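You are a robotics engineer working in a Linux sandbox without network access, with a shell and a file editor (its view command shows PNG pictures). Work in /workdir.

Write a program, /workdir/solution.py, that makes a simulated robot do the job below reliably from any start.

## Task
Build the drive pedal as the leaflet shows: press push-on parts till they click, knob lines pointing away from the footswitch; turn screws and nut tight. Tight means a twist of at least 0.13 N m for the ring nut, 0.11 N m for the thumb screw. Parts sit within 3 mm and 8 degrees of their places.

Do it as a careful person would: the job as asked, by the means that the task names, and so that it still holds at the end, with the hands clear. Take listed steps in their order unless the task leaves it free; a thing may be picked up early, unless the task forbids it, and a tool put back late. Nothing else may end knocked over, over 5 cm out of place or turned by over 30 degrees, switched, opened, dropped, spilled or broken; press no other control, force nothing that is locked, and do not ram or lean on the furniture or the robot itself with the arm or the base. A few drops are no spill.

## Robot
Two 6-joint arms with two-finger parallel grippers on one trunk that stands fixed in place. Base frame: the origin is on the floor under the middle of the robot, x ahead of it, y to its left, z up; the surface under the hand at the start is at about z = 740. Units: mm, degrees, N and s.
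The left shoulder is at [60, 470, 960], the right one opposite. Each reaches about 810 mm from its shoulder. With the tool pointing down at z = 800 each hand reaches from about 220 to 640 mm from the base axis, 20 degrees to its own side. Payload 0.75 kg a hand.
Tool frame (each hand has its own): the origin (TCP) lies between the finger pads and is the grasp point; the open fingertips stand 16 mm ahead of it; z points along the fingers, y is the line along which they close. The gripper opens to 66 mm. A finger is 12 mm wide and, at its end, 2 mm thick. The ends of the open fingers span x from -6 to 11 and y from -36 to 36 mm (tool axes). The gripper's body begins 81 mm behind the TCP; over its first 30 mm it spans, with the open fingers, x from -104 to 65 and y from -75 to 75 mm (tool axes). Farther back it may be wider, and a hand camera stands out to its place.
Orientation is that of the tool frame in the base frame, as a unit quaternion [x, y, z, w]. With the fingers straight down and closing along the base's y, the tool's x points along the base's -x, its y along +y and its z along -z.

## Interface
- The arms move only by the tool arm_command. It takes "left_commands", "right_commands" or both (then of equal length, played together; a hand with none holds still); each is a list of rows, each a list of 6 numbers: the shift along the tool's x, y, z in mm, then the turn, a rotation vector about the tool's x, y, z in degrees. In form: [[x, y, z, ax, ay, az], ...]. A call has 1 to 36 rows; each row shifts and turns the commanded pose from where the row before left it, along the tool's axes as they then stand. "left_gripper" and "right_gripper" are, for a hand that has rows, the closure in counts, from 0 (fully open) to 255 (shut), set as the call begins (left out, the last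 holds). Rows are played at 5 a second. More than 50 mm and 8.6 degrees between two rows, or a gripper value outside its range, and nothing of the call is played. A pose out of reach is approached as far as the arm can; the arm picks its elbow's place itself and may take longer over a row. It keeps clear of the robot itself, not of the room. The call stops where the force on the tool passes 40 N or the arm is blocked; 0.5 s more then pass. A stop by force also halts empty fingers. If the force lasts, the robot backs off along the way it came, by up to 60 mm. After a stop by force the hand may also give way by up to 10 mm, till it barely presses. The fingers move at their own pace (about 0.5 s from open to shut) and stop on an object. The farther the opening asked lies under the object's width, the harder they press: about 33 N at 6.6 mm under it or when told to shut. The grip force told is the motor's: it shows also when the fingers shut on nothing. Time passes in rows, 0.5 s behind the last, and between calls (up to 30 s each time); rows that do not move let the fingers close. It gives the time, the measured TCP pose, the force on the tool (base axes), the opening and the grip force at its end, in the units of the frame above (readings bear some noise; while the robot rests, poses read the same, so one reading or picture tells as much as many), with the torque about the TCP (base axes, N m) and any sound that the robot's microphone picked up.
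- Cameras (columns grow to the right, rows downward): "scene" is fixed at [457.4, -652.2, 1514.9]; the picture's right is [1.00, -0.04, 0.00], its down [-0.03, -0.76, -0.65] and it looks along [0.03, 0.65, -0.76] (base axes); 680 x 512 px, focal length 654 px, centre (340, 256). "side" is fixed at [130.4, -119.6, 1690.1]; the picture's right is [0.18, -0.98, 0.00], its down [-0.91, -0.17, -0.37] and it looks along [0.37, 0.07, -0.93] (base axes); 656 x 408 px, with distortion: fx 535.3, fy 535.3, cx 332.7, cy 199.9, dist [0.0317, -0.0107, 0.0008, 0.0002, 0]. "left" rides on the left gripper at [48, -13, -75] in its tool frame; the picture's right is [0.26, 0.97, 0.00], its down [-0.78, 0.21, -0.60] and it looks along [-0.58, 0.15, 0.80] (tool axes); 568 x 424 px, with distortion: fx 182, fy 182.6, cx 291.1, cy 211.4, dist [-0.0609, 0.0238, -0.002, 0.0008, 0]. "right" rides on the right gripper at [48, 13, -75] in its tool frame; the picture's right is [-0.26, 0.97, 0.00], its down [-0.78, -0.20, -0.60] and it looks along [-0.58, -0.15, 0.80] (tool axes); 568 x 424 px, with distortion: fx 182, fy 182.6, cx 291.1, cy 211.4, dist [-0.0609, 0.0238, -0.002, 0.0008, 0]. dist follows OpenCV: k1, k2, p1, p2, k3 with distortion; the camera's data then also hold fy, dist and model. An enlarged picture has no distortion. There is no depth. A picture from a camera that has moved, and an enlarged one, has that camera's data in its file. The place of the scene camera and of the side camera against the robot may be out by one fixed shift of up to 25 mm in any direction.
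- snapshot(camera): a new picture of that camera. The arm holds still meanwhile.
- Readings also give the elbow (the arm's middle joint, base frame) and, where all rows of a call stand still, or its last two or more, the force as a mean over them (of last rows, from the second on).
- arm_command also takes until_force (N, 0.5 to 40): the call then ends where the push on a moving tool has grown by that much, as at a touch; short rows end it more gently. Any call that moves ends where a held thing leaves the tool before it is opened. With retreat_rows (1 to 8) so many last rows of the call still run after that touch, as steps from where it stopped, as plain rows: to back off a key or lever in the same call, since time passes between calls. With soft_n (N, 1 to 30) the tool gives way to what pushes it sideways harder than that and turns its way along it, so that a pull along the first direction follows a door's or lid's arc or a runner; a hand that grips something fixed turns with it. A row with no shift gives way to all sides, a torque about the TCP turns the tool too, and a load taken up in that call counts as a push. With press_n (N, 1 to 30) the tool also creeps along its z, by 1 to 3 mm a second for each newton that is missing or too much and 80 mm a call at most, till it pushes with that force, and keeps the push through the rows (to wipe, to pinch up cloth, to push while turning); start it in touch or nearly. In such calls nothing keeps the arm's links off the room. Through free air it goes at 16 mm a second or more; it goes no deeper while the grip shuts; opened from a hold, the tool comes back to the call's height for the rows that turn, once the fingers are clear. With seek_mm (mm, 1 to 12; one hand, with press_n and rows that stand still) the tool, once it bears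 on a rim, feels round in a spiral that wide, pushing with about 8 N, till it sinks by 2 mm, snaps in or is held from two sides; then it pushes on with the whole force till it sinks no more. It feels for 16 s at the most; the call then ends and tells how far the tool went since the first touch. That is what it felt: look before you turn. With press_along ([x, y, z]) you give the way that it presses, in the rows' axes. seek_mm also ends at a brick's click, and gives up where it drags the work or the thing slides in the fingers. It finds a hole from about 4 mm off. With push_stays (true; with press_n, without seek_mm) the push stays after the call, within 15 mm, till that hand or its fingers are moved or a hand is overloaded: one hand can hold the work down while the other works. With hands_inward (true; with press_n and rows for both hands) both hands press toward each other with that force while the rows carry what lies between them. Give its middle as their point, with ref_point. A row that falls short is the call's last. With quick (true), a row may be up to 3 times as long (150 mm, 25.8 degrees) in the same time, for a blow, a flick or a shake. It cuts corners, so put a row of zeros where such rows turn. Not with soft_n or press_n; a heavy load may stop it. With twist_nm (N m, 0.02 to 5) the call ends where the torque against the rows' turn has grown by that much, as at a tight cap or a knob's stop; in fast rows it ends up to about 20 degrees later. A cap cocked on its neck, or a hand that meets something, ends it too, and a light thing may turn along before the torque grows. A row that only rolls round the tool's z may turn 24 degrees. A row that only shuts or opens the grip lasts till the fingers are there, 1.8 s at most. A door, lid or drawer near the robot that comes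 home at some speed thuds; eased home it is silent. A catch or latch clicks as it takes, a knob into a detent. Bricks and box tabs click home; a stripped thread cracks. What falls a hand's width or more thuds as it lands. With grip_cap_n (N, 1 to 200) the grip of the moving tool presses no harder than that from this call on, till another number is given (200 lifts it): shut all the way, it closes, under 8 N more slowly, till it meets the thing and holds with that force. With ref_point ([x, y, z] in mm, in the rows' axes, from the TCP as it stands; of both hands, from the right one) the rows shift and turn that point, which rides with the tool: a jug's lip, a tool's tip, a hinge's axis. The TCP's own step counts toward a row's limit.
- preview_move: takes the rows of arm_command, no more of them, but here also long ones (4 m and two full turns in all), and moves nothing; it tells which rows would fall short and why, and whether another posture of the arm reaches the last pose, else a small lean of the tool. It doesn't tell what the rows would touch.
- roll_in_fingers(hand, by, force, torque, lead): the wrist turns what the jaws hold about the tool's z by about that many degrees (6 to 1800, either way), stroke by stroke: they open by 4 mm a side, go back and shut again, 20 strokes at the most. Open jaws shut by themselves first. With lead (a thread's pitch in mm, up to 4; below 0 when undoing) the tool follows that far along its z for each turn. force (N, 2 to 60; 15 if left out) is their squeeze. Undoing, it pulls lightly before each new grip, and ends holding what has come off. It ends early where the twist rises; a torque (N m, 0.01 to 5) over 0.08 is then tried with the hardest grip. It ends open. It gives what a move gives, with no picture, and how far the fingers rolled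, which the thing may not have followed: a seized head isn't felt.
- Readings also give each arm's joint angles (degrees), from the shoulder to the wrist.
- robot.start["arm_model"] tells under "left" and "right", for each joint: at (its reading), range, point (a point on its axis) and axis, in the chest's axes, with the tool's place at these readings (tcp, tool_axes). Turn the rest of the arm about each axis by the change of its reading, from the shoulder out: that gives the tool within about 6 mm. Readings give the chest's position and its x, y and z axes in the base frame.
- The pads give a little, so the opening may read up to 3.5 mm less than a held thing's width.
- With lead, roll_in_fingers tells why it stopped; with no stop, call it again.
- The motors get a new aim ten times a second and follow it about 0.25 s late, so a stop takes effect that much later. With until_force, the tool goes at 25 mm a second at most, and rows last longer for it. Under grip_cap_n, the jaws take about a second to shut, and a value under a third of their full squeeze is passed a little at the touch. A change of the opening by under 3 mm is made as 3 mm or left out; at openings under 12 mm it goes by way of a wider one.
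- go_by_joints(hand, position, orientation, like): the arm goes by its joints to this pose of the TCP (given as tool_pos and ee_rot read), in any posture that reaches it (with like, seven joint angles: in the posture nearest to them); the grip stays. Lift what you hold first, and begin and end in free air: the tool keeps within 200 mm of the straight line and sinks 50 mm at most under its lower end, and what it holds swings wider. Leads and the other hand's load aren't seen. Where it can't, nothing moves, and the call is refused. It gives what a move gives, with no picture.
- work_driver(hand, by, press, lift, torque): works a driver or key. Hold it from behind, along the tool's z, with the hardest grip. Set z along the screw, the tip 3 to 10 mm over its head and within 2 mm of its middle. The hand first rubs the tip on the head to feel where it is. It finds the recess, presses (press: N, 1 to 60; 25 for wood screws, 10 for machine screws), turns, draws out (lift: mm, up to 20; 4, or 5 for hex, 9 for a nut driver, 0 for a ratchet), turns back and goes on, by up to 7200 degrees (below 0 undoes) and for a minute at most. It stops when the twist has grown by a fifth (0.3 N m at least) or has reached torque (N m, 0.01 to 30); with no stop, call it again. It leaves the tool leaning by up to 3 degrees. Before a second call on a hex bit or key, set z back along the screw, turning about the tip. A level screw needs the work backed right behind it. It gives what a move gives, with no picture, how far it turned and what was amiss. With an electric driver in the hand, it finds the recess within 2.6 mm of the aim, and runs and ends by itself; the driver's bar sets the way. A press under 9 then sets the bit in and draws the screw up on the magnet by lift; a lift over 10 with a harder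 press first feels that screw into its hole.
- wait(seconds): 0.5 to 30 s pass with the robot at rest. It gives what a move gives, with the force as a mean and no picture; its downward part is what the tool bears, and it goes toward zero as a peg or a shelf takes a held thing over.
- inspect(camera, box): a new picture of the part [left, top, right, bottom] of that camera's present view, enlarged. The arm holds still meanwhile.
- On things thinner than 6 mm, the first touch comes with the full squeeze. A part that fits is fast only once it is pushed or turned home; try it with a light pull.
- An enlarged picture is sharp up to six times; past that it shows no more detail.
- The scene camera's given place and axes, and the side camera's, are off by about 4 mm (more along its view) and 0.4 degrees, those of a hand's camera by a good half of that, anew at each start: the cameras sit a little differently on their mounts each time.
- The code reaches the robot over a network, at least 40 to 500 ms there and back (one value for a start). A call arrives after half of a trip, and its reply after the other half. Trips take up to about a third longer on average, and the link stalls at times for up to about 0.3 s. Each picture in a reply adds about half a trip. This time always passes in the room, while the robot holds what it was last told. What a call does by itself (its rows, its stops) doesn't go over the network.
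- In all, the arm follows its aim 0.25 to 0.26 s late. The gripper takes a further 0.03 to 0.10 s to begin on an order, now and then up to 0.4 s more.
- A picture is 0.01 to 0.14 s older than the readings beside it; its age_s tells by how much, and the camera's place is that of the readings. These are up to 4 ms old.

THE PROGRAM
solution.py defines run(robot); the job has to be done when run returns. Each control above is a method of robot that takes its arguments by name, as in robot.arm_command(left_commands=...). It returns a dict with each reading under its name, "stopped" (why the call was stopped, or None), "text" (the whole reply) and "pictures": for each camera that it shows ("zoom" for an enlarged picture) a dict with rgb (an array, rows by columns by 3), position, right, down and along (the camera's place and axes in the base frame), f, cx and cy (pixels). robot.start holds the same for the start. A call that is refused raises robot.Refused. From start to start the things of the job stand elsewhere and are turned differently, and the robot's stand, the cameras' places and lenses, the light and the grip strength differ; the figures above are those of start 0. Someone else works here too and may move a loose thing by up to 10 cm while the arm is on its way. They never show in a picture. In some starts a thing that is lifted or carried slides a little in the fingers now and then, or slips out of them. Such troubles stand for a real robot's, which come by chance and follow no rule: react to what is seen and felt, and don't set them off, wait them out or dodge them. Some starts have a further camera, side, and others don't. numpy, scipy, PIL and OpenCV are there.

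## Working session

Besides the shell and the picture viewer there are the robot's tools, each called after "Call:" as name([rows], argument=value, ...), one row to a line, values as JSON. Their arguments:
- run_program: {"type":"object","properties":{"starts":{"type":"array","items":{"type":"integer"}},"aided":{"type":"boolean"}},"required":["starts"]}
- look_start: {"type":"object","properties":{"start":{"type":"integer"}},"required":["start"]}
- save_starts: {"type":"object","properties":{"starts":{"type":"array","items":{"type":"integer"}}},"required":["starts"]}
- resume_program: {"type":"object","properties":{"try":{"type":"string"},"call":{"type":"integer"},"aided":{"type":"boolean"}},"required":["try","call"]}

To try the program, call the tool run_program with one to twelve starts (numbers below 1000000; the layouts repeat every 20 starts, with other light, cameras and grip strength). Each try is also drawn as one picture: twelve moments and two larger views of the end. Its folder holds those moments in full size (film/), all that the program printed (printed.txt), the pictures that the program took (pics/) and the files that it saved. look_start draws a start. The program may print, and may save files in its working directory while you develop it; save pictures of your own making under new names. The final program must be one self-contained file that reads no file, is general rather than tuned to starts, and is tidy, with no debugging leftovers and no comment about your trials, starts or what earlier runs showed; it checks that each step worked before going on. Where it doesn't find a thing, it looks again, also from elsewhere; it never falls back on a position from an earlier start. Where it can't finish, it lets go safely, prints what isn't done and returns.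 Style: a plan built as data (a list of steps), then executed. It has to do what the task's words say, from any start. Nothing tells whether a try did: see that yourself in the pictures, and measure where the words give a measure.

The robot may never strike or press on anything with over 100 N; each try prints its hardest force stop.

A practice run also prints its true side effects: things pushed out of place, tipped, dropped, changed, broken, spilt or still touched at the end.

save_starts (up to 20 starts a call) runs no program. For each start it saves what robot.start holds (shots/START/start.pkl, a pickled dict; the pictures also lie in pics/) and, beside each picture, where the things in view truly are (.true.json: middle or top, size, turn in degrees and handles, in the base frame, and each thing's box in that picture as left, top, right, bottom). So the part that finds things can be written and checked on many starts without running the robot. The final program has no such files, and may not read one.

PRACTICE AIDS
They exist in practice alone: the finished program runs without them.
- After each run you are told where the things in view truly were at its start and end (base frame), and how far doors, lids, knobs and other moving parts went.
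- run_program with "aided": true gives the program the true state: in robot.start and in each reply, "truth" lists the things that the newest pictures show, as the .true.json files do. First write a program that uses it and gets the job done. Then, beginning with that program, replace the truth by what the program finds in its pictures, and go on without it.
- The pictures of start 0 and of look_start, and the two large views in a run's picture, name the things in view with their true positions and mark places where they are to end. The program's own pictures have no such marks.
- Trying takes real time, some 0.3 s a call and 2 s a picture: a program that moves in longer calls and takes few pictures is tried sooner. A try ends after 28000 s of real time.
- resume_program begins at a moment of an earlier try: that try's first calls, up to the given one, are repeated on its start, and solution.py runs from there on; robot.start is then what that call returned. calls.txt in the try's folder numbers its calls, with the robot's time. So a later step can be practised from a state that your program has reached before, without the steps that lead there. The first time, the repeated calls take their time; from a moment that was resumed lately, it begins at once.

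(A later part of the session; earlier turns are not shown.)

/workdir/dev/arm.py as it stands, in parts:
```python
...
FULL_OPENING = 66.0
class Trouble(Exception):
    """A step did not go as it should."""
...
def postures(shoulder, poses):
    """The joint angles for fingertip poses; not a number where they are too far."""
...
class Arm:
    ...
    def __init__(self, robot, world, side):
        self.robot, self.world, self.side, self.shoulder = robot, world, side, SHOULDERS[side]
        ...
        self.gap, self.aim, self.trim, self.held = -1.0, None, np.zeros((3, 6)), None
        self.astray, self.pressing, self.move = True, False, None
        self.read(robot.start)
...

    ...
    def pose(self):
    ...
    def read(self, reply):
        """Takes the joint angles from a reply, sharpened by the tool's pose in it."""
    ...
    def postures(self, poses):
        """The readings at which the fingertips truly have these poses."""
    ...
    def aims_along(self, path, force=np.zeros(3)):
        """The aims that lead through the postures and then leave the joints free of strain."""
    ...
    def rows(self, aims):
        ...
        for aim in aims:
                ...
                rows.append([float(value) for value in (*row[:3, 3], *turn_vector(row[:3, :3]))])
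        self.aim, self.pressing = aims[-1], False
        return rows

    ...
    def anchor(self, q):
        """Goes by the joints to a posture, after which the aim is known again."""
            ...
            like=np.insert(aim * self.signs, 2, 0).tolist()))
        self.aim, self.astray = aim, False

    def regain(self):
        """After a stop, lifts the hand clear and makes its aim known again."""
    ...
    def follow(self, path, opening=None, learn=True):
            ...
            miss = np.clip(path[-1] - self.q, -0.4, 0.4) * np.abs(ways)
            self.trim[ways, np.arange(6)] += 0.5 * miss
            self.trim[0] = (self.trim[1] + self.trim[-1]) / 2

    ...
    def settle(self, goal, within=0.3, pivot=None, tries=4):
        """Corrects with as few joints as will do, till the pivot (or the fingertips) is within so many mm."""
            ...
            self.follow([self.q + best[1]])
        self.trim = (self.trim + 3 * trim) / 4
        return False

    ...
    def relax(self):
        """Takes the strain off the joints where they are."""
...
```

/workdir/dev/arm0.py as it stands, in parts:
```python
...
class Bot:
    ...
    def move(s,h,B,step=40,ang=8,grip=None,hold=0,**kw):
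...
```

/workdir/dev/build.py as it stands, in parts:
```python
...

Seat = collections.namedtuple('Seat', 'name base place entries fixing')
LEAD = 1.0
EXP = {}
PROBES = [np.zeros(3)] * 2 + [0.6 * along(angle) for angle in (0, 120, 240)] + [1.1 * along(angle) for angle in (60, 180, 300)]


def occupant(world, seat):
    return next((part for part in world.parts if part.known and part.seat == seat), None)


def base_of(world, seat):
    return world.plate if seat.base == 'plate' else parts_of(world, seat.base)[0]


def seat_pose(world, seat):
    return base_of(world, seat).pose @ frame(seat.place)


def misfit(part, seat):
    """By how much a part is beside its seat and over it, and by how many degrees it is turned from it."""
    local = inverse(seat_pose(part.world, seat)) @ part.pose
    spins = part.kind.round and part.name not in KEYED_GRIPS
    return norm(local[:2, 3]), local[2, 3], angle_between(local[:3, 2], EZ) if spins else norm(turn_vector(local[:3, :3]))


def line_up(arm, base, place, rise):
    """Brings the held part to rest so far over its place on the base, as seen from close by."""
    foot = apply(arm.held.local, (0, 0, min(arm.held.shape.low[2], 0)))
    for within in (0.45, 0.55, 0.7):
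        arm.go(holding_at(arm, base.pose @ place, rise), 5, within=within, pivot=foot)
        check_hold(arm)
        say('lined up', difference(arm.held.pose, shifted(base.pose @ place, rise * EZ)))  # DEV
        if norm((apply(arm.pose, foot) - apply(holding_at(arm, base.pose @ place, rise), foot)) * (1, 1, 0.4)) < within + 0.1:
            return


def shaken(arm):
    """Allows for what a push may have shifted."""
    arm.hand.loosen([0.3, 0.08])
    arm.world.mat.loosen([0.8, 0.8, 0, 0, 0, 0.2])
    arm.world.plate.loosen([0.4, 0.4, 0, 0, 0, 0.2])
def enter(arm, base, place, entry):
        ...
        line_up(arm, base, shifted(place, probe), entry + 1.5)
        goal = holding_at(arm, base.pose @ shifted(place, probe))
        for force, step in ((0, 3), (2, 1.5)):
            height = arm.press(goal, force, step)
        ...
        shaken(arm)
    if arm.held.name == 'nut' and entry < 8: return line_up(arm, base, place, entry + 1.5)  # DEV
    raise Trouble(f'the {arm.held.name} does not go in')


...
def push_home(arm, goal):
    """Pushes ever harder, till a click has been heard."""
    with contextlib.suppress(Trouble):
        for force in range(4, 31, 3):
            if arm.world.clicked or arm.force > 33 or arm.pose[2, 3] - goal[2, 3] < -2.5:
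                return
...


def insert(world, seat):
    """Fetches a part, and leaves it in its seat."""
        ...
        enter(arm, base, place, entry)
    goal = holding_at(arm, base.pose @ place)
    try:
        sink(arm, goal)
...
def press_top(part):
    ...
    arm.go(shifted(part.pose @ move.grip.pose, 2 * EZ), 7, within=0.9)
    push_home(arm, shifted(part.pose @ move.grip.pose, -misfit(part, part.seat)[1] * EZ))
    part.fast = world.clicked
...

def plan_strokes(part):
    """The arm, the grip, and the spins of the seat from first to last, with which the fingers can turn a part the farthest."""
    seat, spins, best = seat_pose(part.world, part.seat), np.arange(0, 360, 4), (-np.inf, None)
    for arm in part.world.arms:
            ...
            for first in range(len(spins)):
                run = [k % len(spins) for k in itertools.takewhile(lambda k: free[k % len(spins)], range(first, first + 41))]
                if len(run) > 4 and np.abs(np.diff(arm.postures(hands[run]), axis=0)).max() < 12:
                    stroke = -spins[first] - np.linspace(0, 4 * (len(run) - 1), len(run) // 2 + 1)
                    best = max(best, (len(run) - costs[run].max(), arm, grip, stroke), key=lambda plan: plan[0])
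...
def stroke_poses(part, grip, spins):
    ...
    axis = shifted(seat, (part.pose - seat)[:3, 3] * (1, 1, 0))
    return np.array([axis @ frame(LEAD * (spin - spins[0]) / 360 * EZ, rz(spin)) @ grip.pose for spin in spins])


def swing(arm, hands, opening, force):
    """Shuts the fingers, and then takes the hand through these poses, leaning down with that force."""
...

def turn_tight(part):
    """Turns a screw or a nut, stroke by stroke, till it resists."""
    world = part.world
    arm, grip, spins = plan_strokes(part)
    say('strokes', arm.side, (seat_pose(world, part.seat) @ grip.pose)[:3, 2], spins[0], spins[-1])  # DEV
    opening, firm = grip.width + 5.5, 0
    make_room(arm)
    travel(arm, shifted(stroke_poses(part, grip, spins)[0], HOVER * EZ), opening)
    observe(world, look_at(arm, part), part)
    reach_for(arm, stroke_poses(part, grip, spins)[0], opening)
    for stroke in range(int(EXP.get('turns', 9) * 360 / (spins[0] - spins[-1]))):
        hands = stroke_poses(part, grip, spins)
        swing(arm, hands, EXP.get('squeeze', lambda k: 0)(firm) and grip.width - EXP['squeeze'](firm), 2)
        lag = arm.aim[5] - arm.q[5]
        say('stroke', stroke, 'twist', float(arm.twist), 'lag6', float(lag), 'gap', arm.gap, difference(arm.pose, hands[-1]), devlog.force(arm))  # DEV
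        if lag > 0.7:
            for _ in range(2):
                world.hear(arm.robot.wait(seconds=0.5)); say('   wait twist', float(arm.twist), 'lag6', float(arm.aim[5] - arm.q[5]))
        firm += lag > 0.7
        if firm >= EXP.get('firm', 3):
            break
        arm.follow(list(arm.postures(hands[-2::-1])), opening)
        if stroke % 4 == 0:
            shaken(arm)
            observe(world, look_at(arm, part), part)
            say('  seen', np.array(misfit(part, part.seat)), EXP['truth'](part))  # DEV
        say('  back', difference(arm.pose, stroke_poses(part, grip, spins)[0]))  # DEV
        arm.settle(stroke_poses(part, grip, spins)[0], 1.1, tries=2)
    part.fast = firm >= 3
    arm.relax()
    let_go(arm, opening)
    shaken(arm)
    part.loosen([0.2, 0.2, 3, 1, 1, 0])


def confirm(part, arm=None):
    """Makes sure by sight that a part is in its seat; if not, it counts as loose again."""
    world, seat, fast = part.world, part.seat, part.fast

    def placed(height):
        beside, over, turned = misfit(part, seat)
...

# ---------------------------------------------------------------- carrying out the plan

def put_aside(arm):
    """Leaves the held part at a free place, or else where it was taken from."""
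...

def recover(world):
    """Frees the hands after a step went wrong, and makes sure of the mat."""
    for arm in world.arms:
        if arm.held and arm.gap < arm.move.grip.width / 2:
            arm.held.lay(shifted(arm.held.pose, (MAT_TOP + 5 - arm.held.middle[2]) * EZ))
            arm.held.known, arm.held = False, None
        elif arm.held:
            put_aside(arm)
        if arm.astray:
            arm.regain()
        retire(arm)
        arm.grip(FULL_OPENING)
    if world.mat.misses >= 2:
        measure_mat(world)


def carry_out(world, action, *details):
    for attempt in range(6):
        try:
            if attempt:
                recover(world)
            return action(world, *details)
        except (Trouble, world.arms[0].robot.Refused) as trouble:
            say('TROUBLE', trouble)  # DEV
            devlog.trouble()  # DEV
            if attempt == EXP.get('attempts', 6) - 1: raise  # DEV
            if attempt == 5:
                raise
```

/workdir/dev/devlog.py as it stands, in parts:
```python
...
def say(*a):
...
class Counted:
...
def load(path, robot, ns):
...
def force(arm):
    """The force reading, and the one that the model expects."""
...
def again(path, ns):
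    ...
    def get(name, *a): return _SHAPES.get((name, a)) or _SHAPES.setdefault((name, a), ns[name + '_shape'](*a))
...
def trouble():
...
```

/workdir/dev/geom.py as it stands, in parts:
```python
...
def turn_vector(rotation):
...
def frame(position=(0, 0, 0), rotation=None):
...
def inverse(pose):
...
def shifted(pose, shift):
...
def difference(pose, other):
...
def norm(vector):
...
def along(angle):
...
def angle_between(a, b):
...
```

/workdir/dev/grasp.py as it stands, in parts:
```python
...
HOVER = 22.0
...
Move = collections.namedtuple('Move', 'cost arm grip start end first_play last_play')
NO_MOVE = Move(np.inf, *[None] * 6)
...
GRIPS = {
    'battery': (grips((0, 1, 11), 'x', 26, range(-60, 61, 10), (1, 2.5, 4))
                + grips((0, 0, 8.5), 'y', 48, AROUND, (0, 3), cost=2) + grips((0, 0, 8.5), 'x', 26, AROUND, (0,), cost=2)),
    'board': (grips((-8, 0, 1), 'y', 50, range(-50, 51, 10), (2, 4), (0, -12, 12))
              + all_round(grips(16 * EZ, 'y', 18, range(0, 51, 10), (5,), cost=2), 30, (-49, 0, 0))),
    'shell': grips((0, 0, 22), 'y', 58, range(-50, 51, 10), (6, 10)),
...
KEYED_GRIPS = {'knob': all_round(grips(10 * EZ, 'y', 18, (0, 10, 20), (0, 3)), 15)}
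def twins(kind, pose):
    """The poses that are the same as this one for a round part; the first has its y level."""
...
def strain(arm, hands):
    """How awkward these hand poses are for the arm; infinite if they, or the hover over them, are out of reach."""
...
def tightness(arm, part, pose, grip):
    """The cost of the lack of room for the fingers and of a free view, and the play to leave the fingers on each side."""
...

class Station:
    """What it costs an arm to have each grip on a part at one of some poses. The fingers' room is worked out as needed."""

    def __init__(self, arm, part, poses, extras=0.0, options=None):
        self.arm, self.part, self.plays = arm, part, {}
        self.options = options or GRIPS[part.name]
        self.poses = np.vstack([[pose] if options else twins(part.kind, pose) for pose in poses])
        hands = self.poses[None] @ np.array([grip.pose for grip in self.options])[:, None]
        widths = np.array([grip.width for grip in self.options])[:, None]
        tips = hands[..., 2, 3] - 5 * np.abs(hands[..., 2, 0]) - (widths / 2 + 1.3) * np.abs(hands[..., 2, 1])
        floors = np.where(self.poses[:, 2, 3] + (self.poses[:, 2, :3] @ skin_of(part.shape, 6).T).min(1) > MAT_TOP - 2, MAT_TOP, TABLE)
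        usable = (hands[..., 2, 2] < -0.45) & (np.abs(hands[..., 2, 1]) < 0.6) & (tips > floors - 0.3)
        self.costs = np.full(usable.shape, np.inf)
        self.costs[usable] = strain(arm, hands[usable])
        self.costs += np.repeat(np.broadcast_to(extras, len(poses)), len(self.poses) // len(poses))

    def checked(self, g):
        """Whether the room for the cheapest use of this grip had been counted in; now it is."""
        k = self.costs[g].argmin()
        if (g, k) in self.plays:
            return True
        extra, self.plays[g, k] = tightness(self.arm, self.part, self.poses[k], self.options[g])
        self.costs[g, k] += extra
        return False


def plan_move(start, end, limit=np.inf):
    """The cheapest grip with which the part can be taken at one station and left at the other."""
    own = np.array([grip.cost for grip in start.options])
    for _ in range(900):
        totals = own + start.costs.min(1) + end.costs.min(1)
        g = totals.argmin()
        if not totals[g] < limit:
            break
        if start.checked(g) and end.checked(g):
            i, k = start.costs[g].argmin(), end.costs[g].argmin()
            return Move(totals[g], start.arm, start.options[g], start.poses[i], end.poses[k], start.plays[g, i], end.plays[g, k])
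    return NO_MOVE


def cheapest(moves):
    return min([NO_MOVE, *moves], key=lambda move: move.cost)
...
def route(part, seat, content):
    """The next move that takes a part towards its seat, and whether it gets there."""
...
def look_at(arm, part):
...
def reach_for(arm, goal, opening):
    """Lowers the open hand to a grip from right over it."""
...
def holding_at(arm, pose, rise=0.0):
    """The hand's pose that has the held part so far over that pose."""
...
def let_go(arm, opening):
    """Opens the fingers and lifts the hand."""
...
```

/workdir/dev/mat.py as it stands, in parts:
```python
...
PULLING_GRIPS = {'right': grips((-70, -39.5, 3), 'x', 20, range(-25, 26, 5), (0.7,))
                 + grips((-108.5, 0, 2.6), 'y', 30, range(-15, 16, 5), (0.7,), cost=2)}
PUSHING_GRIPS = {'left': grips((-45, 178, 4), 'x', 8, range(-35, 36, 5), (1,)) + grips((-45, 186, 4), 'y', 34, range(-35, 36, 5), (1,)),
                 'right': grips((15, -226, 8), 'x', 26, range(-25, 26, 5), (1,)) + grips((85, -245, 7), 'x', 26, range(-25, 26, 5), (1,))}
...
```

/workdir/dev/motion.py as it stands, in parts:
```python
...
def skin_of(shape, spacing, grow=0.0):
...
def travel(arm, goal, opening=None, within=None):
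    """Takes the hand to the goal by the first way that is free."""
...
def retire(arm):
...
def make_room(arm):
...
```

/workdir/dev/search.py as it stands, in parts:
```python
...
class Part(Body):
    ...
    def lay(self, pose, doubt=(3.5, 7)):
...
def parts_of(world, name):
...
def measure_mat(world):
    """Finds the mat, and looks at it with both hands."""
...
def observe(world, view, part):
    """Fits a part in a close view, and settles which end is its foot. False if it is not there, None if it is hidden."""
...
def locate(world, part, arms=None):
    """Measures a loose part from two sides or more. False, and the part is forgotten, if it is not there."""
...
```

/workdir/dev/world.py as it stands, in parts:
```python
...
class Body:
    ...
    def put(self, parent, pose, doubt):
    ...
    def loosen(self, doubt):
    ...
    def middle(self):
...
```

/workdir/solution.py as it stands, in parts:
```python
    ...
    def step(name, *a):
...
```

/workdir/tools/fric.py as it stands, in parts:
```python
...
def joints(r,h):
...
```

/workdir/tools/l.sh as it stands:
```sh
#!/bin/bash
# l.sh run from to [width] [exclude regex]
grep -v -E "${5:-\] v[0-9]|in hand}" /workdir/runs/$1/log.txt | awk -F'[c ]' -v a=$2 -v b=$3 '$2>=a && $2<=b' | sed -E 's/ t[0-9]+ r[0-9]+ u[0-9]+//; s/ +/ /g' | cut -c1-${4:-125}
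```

View /workdir/view/s.png

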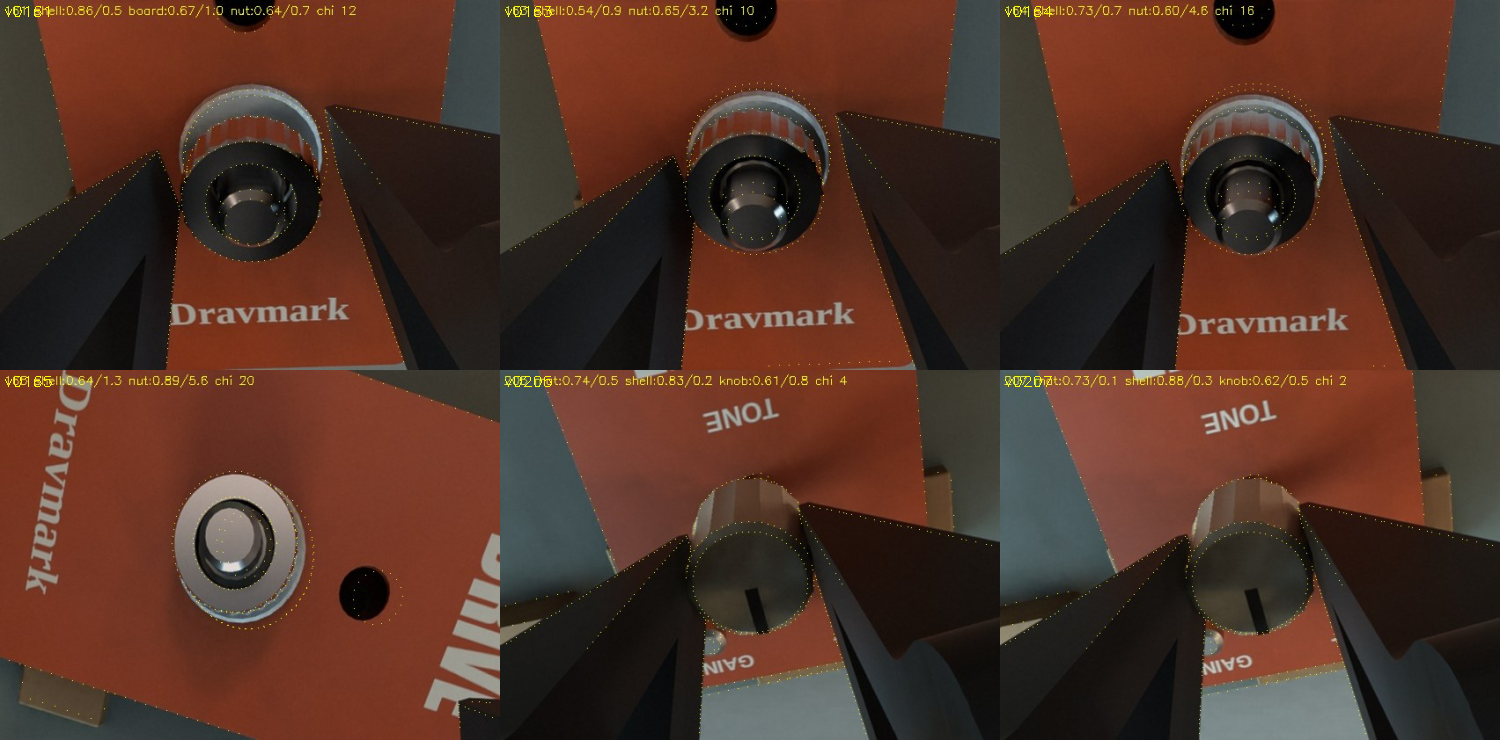

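```bash
cd /workdir && cat > /tmp/t4.py <<'EOF'
import sys,os,time,glob; sys.path.insert(0,'/workdir/dev'); os.chdir('/tmp')
import build as M, devlog
from build import *
for f in sorted(glob.glob('/workdir/runs/041_*/bearings.state')):
    w=devlog.load(f,None,vars(M)); a=w.arms[1]
    print(f[-17:-15],'half',((a.trim[1]-a.trim[2])/2).round(2),'mean',a.trim[0].round(2))
EOF
python3 /tmp/t4.py; grep -E "battery" runs/041_start43/log.txt | head -12 | cut -c1-140; tools/l.sh 041_start43 1 110 120 XXX | grep -c "v[0-9]"
```

```text
41 half [ 0.05 -0.09 -0.01  0.16  0.    0.11] mean [-0.01 -0.07  0.31 -0.01 -0.16  0.12]
42 half [0.06 0.03 0.27 0.07 0.03 0.02] mean [-0.14  0.1  -0.08  0.1   0.18 -0.14]
43 half [ 0.01 -0.14  0.18  0.11  0.19 -0.05] mean [-0.05  0.07 -0.02 -0.06  0.02  0.06]
44 half [ 0.01 -0.24 -0.17 -0.05  0.06 -0.16] mean [ 0.06 -0.06  0.08 -0.11  0.08  0.16]
45 half [0.06 0.1  0.13 0.18 0.11 0.13] mean [-0.09 -0.35  0.53 -0.01 -0.28 -0.05]
46 half [-0.04 -0.13  0.01 -0.09 -0.38 -0.01] mean [ 0.16 -0.23  0.49 -0.02 -0.37  0.19]
47 half [-0.06 -0.05  0.2  -0.03 -0.03  0.1 ] mean [ 0.02  0.11 -0.18 -0.08  0.12 -0.07]
49 half [ 0.07 -0.19  0.   -0.02  0.02 -0.16] mean [-0.06  0.15 -0.06 -0.08  0.09  0.11]
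50 half [ 0.06 -0.21  0.09  0.09  0.12  0.24] mean [-0.11  0.24 -0.06  0.1   0.02 -0.18]
53 half [ 0.01 -0.18  0.04 -0.01 -0.    0.07] mean [ 0.07  0.    0.33 -0.09 -0.21  0.19]
[c35 t81 r69 u9] v13 l battery:0.55/7.2 chi 6
[c39 t91 r78 u11] v16 l mat:0.94/0.0 battery:0.73/0.1 chi 0
[c41 t96 r83 u12] v18 l battery:0.56/0.9 chi 1
[c44 t108 r92 u12] v19 l battery:0.42/2.2 chi 12
[c44 t108 r96 u13] v20 l battery:0.60/1.3 chi 0
[c46 t118 r106 u14] v22 l mat:0.63/0.1 battery:0.76/0.5 chi 3
[c82 t192 r188 u24] TROUBLE the battery is not to be seen
[c108 t256 r244 u29] v47 l mat:0.98/0.2 battery:0.61/1.4 chi 5
[c110 t261 r253 u30] v49 l mat:0.65/0.1 battery:0.72/0.0 chi 7
[c112 t270 r260 u30] v50 l mat:0.50/0.7 battery:0.59/1.6 chi 25
[c178 t471 r542 u92] v96 l mat:0.74/0.2 battery:0.66/1.8 chi 8
[c181 t482 r549 u92] v97 l mat:0.73/0.5 battery:0.74/1.9 chi 13
49
```

```bash
cd /workdir && cat > tools/ed.py <<'EOF'
def sub(path, old, new, count=1):
    s=open('/workdir/dev/'+path).read()
    assert old in s, (path, old)
    open('/workdir/dev/'+path,'w').write(s.replace(old,new,count))
def between(path, first, last, new):
    """Replaces from the text first up to (not including) the text last."""
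    s=open('/workdir/dev/'+path).read(); a=s.index(first); b=s.index(last,a) if last else len(s)
    open('/workdir/dev/'+path,'w').write(s[:a]+new+s[b:])
EOF
PYTHONPATH=tools python3 - <<'EOF'
from ed import *
# --- arm: anchoring, calmer trim
sub('arm.py', "self.astray, self.pressing, self.move = True, False, None", "self.astray, self.pressing, self.move, self.played = True, False, None, 0")
sub('arm.py', "self.aim, self.pressing = aims[-1], False", "self.aim, self.pressing, self.played = aims[-1], False, self.played + len(rows)")
sub('arm.py', "self.aim, self.astray = aim, False", "self.aim, self.astray, self.played = aim, False, 0")
sub('arm.py', "self.trim[ways, np.arange(6)] += 0.5 * miss", "self.trim[ways, np.arange(6)] = np.clip(self.trim[ways, np.arange(6)] + 0.3 * miss, -0.45, 0.45)")
sub('arm.py', "self.trim = (self.trim + 3 * trim) / 4", "self.trim = (self.trim + trim) / 2")
sub('motion.py', """    if arm.astray:
        arm.regain()
    gap, best""", """    if arm.astray:
        arm.regain()
    elif arm.played > 200:
        with contextlib.suppress(arm.robot.Refused):
            arm.anchor(arm.q)
    gap, best""")
# --- planner
between('grasp.py', "class Station:", "def cheapest(moves)", '''class Station:
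    """What it costs an arm to have each grip on a part at one of some poses. The fingers' room is checked as needed."""

    def __init__(self, arm, part, poses, extras=0.0, options=None):
        self.arm, self.part, self.choices = arm, part, {}
        self.options = options or GRIPS[part.name]
        self.poses = np.vstack([[pose] if options else twins(part.kind, pose) for pose in poses])
        hands = self.poses[None] @ np.array([grip.pose for grip in self.options])[:, None]
        widths = np.array([grip.width for grip in self.options])[:, None]
        tips = hands[..., 2, 3] - 5 * np.abs(hands[..., 2, 0]) - (widths / 2 + 1.3) * np.abs(hands[..., 2, 1])
        floors = np.where(self.poses[:, 2, 3] + (self.poses[:, 2, :3] @ skin_of(part.shape, 6).T).min(1) > MAT_TOP - 2, MAT_TOP, TABLE)
        usable = (hands[..., 2, 2] < -0.45) & (np.abs(hands[..., 2, 1]) < 0.6) & (tips > floors - 0.3)
        self.costs = np.full(usable.shape, np.inf)
        self.costs[usable] = strain(arm, hands[usable])
        self.costs += np.repeat(np.broadcast_to(extras, len(poses)), len(self.poses) // len(poses))
        self.hoped, self.sure = self.costs.min(1), np.full(len(self.options), np.inf)

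    def check(self, g):
        """Counts in the room for the cheapest use of this grip that has not been checked yet."""
        k = self.costs[g].argmin()
        extra, play = tightness(self.arm, self.part, self.poses[k], self.options[g])
        if self.costs[g, k] + extra < self.sure[g]:
            self.sure[g], self.choices[g] = self.costs[g, k] + extra, (self.poses[k], play)
        self.costs[g, k] = np.inf
        self.hoped[g] = min(self.costs[g].min(), self.sure[g])


def plan_move(start, end, limit=np.inf):
    """About the cheapest grip with which the part can be taken at one station and left at the other."""
    own = np.array([grip.cost for grip in start.options])
    for count in range(9000):
        hoped, sure = own + start.hoped + end.hoped, own + start.sure + end.sure
        g = hoped.argmin()
        if not hoped[g] < min(limit, sure.min() - 0.05 - count / 400):
            break
        (start if start.sure[g] - start.hoped[g] > end.sure[g] - end.hoped[g] else end).check(g)
    g = sure.argmin()
    if not sure[g] < limit:
        return NO_MOVE
    (first, first_play), (last, last_play) = start.choices[g], end.choices[g]
    return Move(sure[g], start.arm, start.options[g], first, last, first_play, last_play)


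''')
between('build.py', "Seat = collections", "def line_up", '''Seat = collections.namedtuple('Seat', 'name base place entries fixing')
EXP = {}  # DEV
PITCH, TIGHT = 1.0, {'screw': 0.11, 'nut': 0.13}
PROBES = [np.zeros(3)] * 2 + [0.6 * along(angle) for angle in (0, 120, 240)] + [1.1 * along(angle) for angle in (60, 180, 300)]


def base_of(world, seat):
    return world.plate if seat.base == 'plate' else parts_of(world, seat.base)[0]


def seat_pose(world, seat):
    return base_of(world, seat).pose @ frame(seat.place)


def misfit(part, seat):
    """By how much a part is beside its seat and over it, and by how many degrees it is turned from it."""
    local = inverse(seat_pose(part.world, seat)) @ part.pose
    spins = part.kind.round and part.name not in KEYED_GRIPS
    return norm(local[:2, 3]), local[2, 3], angle_between(local[:3, 2], EZ) if spins else norm(turn_vector(local[:3, :3]))


def sits(part, seat):
    """Whether a part lies in its seat, or has at least entered it, if it is one to be pushed or turned home."""
    beside, over, turned = misfit(part, seat)
    say('sits', part.name, beside, over, turned, part.fast)  # DEV
    if seat.fixing is None:
        return beside < 1.8 and abs(over) < 2 and turned < (10 if part.kind.round else 4)
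    return beside < 4 and -3 < over < seat.entries[-1] - 0.8 and turned < (6 if part.name in KEYED_GRIPS and not part.fast else 15)


def occupant(world, seat):
    """The part that is in a seat, if any."""
    for part in parts_of(world, seat.name):
        if not part.seat and norm(misfit(part, seat)[:2]) < 15 and sits(part, seat):
            part.seat, part.fast = seat, seat.fixing is None
        if part.seat == seat:
            return part
    return None


def plumb(arm, goal):
    """The hand's pose straight under it, at the height of the goal."""
    return shifted(arm.pose, (goal - arm.pose)[2, 3] * EZ)


''')
sub('build.py', "        goal = holding_at(arm, base.pose @ shifted(place, probe))\n", "        goal = plumb(arm, holding_at(arm, base.pose @ place))\n")
sub('build.py', "    goal = holding_at(arm, base.pose @ place)\n    try:", "    goal = plumb(arm, holding_at(arm, base.pose @ place))\n    try:")
sub('build.py', "    if arm.held.name == 'nut' and entry < 8: return line_up(arm, base, place, entry + 1.5)  # DEV\n", "")
sub('build.py', "for force in range(4, 31, 3):\n            if arm.world.clicked or arm.force > 33 or", "for force in range(4, 38, 3):\n            if arm.world.clicked or arm.force > 36 or")
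between('build.py', "    push_home(arm, shifted(part.pose @ move.grip.pose, -misfit", "def plan_strokes", '''    push_home(arm, plumb(arm, shifted(part.pose @ move.grip.pose, -misfit(part, part.seat)[1] * EZ)))
    firmly = arm.force > 30
    arm.relax()
    let_go(arm, 30)
    shaken(arm)
    part.loosen([0.1, 0.1, 2, 0.5, 0.5, 0])
    part.fast = world.clicked or firmly and observe(world, look_at(arm, part), part) and misfit(part, part.seat)[1] < 0.8
    return arm


''')
sub('build.py', "range(first, first + 41)", "range(first, first + 33)")
sub('build.py', "np.arange(0, 360, 4), (-np.inf, None)", "np.arange(0, 360, 3), (-np.inf, None)")
sub('build.py', "np.linspace(0, 4 * (len(run) - 1), len(run) // 2 + 1)", "np.linspace(0, 3 * (len(run) - 1), math.ceil(3 * (len(run) - 1) / 8.2) + 1)")
sub('build.py', "if len(run) > 4 and", "if len(run) > 6 and")
sub('build.py', "frame(LEAD * (spin", "frame(PITCH * (spin")
between('build.py', "def swing(", "# ---------------------------------------------------------------- carrying", '''def turn_tight(part):
    """Turns a screw or a nut, stroke by stroke, till it resists so much that the fingers slip on it."""
    world = part.world
    arm, grip, spins = plan_strokes(part)
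    say('strokes', arm.side, (seat_pose(world, part.seat) @ grip.pose)[:3, 2], spins[0], spins[-1])  # DEV
    opening, share, twists = grip.width + 6, (spins[0] - spins[-1]) / 360, [0.0] * 4
    make_room(arm)
    travel(arm, shifted(stroke_poses(part, grip, spins)[0], HOVER * EZ), opening)
    observe(world, look_at(arm, part), part)
    reach_for(arm, stroke_poses(part, grip, spins)[0], opening)
    try:
        for stroke in range(int(8 / share)):
            hands = stroke_poses(part, grip, spins)
            arm.play([arm.aim] + arm.aims_along(arm.postures(hands[1:]), -2 * EZ)[0][:-2], 0)
            twists.append(-arm.twist)
            say('stroke', stroke, 'twist', twists[-1], 'gap', arm.gap, difference(arm.pose, hands[-1]), devlog.force(arm))  # DEV
            if abs(arm.gap - grip.width + 1) > 2:
                raise Trouble(f'the fingers have lost the {part.name}')
            part.fast = np.mean(twists[-4:]) > TIGHT[part.name] + 0.06
            if part.fast:
                break
            arm.follow(list(arm.postures(hands[-2::-1])), opening)
            part.loosen([0.02, 0.02, 0.7 * PITCH * share, 0.1, 0.1, 0])
            part.local = shifted(part.local, -np.clip(misfit(part, part.seat)[1], 0, PITCH * share) * EZ)
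            if stroke % 4 == 0 or twists[-1] > TIGHT[part.name]:
                shaken(arm)
                observe(world, look_at(arm, part), part)
                say('  seen', np.array(misfit(part, part.seat)), EXP['truth'](part))  # DEV
            say('  back', difference(arm.pose, stroke_poses(part, grip, spins)[0]))  # DEV
            arm.settle(stroke_poses(part, grip, spins)[0], 1.0, tries=2)
    finally:
        arm.relax()
        let_go(arm, opening)
        shaken(arm)
        part.loosen([0.2, 0.2, 2, 1, 1, 0])
    return None


def confirm(part, arm=None):
    """Makes sure by sight that a part is in its seat; if not, it counts as loose again."""
    world, seat, fast = part.world, part.seat, part.fast
    if arm and observe(world, look_at(arm, part), part) and sits(part, seat):
        return
    found = locate(world, part)
    part.fast = fast
    if not (found and sits(part, seat)):
        part.seat, part.fast = None, False
        raise Trouble(f'the {part.name} is not in its place')
    if not part.seat:
        part.put(base_of(world, seat), part.pose, [0.3, 1])
        part.seat = seat


def fit_part(world, seat):
    """Puts a part into its seat and makes it fast there, after any earlier part that is found to be lacking."""
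    for earlier in SEATS[:SEATS.index(seat)]:
        if earlier in EXP.get('skip', ()): continue  # DEV
        if not occupant(world, earlier):
            fit_part(world, earlier)
    arm = None if occupant(world, seat) else insert(world, seat)
    part = occupant(world, seat)
    confirm(part, arm)
    if not part.fast:
        confirm(part, {'click': press_top, 'thread': turn_tight}[seat.fixing](part))
    if not part.fast or misfit(part, seat)[1] > 2:
        part.fast = False
        raise Trouble(f'the {part.name} is not home')


SEATS = [Seat('battery', 'plate', (-63, 0, 7), (13, 4.5), None),
         Seat('board', 'plate', (15, 0, 13), (8,), None),
         *[Seat('transistor', 'board', (-1, y, 7), (4.6,), 'click') for y in (0, 18, -18)],
         Seat('lamp', 'board', (-26, 0, 7), (4.6,), 'click'),
         Seat('yellow capacitor', 'board', (-26, -18, 7), (4.6,), 'click'),
         Seat('blue capacitor', 'board', (-26, 18, 7), (4.6,), 'click'),
         Seat('shell', 'plate', (0, 0, 7), (23, 15), None),
         *[Seat('screw', 'plate', (x, 0, 9.5), (7.9,), 'thread') for x in (90, -90)],
         Seat('washer', 'board', (-49, 0, 28), (20.8, 9.5), None),
         Seat('nut', 'board', (-49, 0, 31), (17.8, 8), 'thread'),
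         Seat('cap', 'board', (-49, 0, 42), (6.8,), 'click'),
         *[Seat('knob', 'board', (x, y, 29), (11.8,), 'click') for x, y in POTS]]


''')
between('build.py', "def recover(world)", None, '''def recover(world):
    """Frees the hands after a step went wrong, and makes sure of the mat."""
    for arm in world.arms:
        arm.trim /= 2
        arm.joints.loosen([0.1])
        shaken(arm)
        if arm.held and arm.gap < arm.move.grip.width / 2:
            arm.held.lay(shifted(arm.held.pose, (MAT_TOP + 5 - arm.held.middle[2]) * EZ))
            arm.held.known, arm.held = False, None
        elif arm.held:
            put_aside(arm)
        if arm.astray:
            arm.regain()
        retire(arm)
        arm.grip(FULL_OPENING)
    if world.mat.misses >= 2:
        measure_mat(world)


Step = collections.namedtuple('Step', 'title action details')


def fitting(seats, verb='fit'):
    return [Step(f'{verb} the {seat.name} at {seat.place[:2]} on the {seat.base}', fit_part, (seat,)) for seat in seats]


PLAN = [Step('find the parts', get_bearings, ()),
        Step('draw the mat near', move_mat, (near_place, PULLING_GRIPS, (30,))),
        *fitting(SEATS[:8]),
        *fitting(SEATS[:2], 'check'),
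        *fitting(SEATS[8:10]),
        Step('make room for the near screw', move_mat, (work_place, PUSHING_GRIPS, (20, 25))),
        *fitting(SEATS[10:]),
        Step('put the mat back', move_mat, (home_place, PUSHING_GRIPS, (8, 15, 30)))]


def carry_out(world, step):
    """Tries a step several times; gives what went wrong last if it cannot be done."""
    for attempt in range(6):
        try:
            if attempt:
                recover(world)
            step.action(world, *step.details)
            return None
        except (Trouble, world.arms[0].robot.Refused) as trouble:
            reason = trouble
            say('TROUBLE', trouble)  # DEV
            devlog.trouble()  # DEV
            if attempt == EXP.get('attempts', 6) - 1: break  # DEV
    return reason
''')
EOF
cat > /tmp/t3.py <<'EOF'
import sys,os,time; sys.path.insert(0,'/workdir/dev'); os.chdir('/tmp')
import build as M, devlog
from build import *
for run,state,k in (('42','s11',12),('50','s11',12),('47','work',10),('43','s8',9),('41','s8',9),('44','work',10),('42','s13',14),('49','near',1),('49','s1',2),('49','s1',8),('49','s1',5)):
    w=devlog.load(f'/workdir/runs/041_start{run}/{state}.state',None,vars(M)); s=SEATS[k]
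    for p in [p for p in parts_of(w,s.name) if not p.seat][:2]:
        t=time.time(); m,final=route(p,seat_pose(w,s),7)
        print(run,s.name,p.middle.round(),'up %.1f'%p.pose[2,2],final,m.arm.side,'%.1f'%m.cost,'z',(m.end@m.grip.pose)[:3,2],m.first_play,m.last_play,'%.1fs'%(time.time()-t))
EOF
python3 /tmp/t3.py
```

```text
42 nut [ 461. -329.  759.] up 1.0 True right 1.3 z [ 0. -0. -1.] 3.5 3.5 3.2s
50 nut [ 462. -330.  759.] up 1.0 True right 1.5 z [ 0.  0. -1.] 3.5 3.5 2.3s
47 screw [ 350. -368.  757.] up -0.0 False right 26.5 z [-0.  0. -1.] 3.5 3.5 6.3s
47 screw [ 495. -315.  757.] up 0.0 False right 26.6 z [ 0.    0.17 -0.98] 3.5 3.5 6.5s
43 screw [ 444. -409.  758.] up -0.0 False right 26.0 z [-0. -0. -1.] 3.5 3.5 5.1s
43 screw [ 375. -355.  758.] up 0.0 False right 27.5 z [-0. -0. -1.] 3.5 3.5 5.5s
41 screw [ 491. -361.  757.] up 0.0 False right 8.8 z [-0. -0. -1.] 3.5 3.5 4.8s
41 screw [ 397. -418.  763.] up 1.0 True right 0.7 z [-0.17 -0.   -0.98] 3.5 3.5 0.3s
44 screw [ 459. -420.  766.] up 1.0 True right 0.7 z [ 0.17 -0.   -0.98] 3.5 3.5 0.3s
44 screw [ 498. -282.  757.] up -0.0 False right 26.6 z [-0.  0. -1.] 3.5 3.5 4.8s
42 knob [ 430. -430.  757.] up 1.0 True right 0.0 z [-0. -0. -1.] 3.5 3.5 0.0s
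42 knob [ 418. -283.  757.] up 1.0 True right 0.0 z [-0. -0. -1.] 3.5 3.5 0.0s
49 board [405.  46. 781.] up 1.0 True right 3.8 z [ 0.02 -0.5  -0.87] 3.5 3.5 0.0s
49 transistor [ 437. -377.  758.] up -0.1 False right 4.2 z [-0. -0. -1.] 3.5 3.5 3.9s
49 transistor [ 420. -256.  753.] up 0.0 True right 4.4 z [-0.26  0.83 -0.5 ] 3.5 3.5 0.1s
49 shell [373. -64. 766.] up 1.0 True right 0.0 z [ 0. -0. -1.] 3.5 3.5 0.0s
49 lamp [ 445. -423.  756.] up -0.0 True right 3.7 z [-0.46  0.73 -0.5 ] 3.5 3.5 0.3s
```

```bash
cd /workdir; ls; wc -l dev/*.py; cat solution.py; ls runs | tail -20
```

```text
dev
pics
runs
shots
solution.py
start0
tools
view
   278 dev/arm.py
    36 dev/arm0.py
   329 dev/build.py
    94 dev/devlog.py
    18 dev/dv.py
   236 dev/find.py
   111 dev/geom.py
   305 dev/grasp.py
    49 dev/kin.py
    21 dev/lab.py
   139 dev/mat.py
   143 dev/models.py
   163 dev/motion.py
    23 dev/off.py
   279 dev/search.py
   164 dev/shape.py
   203 dev/vis.py
   144 dev/world.py
  2735 total
import sys, os; sys.path.insert(0,'/workdir/dev')
import build as M, devlog
from build import *
def tr(part):
    ts=[t for t in devlog.STATE.get('truth',[]) if part.name.split()[-1] in t.get('name','') and norm(np.array(t.get('centre',(0,0,0)))-part.middle)<15]
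    return [{k:v for k,v in t.items() if k not in('box','size','name')} for t in ts]
def run(robot):
    devlog.STATE.update(limit=2700, patience=12)
    st=int(os.getcwd().split('start')[-1])
    EXP.update(truth=tr, attempts=3)
    w=make_world(devlog.Counted(robot))
    def step(name, *a):
        try: carry_out(w,*a)
        except Trouble as t:
            say('GAVE UP',name,t); recover(w)
        for p in w.parts:
            if len(a)>1 and p.seat is not None and p.seat==a[1]: say('truth',tr(p), 'est', p.middle)
        devlog.save(w,name,vars(M))
    step('bearings',get_bearings); step('near',move_mat,near_place,PULLING_GRIPS,(30,))
    step('s1',fit_part,SEATS[1]); step('s8',fit_part,SEATS[8])
    if st in (41,43):
        EXP.update(firm=8); step('s9',fit_part,SEATS[9]); return
    step('work',move_mat,work_place,PUSHING_GRIPS,(20,25))
    if st in (44,47):
        EXP.update(firm=7, squeeze=lambda k: 3 if k<4 else 0); step('s10',fit_part,SEATS[10]); return
    EXP.update(firm=5, squeeze=(lambda k: 3 if k<3 else 0) if st%2 else (lambda k:0))
    for k in range(11,17): step(f's{k}',fit_part,SEATS[k])
    step('home',move_mat,home_place,PUSHING_GRIPS,(8,15,30))
036_start6
037_start20
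037_start22
037_start23
037_start26
037_start31
037_start35
038_start23
039_start23
040_start0
041_start41
041_start42
041_start43
041_start44
041_start45
041_start46
041_start47
041_start49
041_start50
041_start53
```

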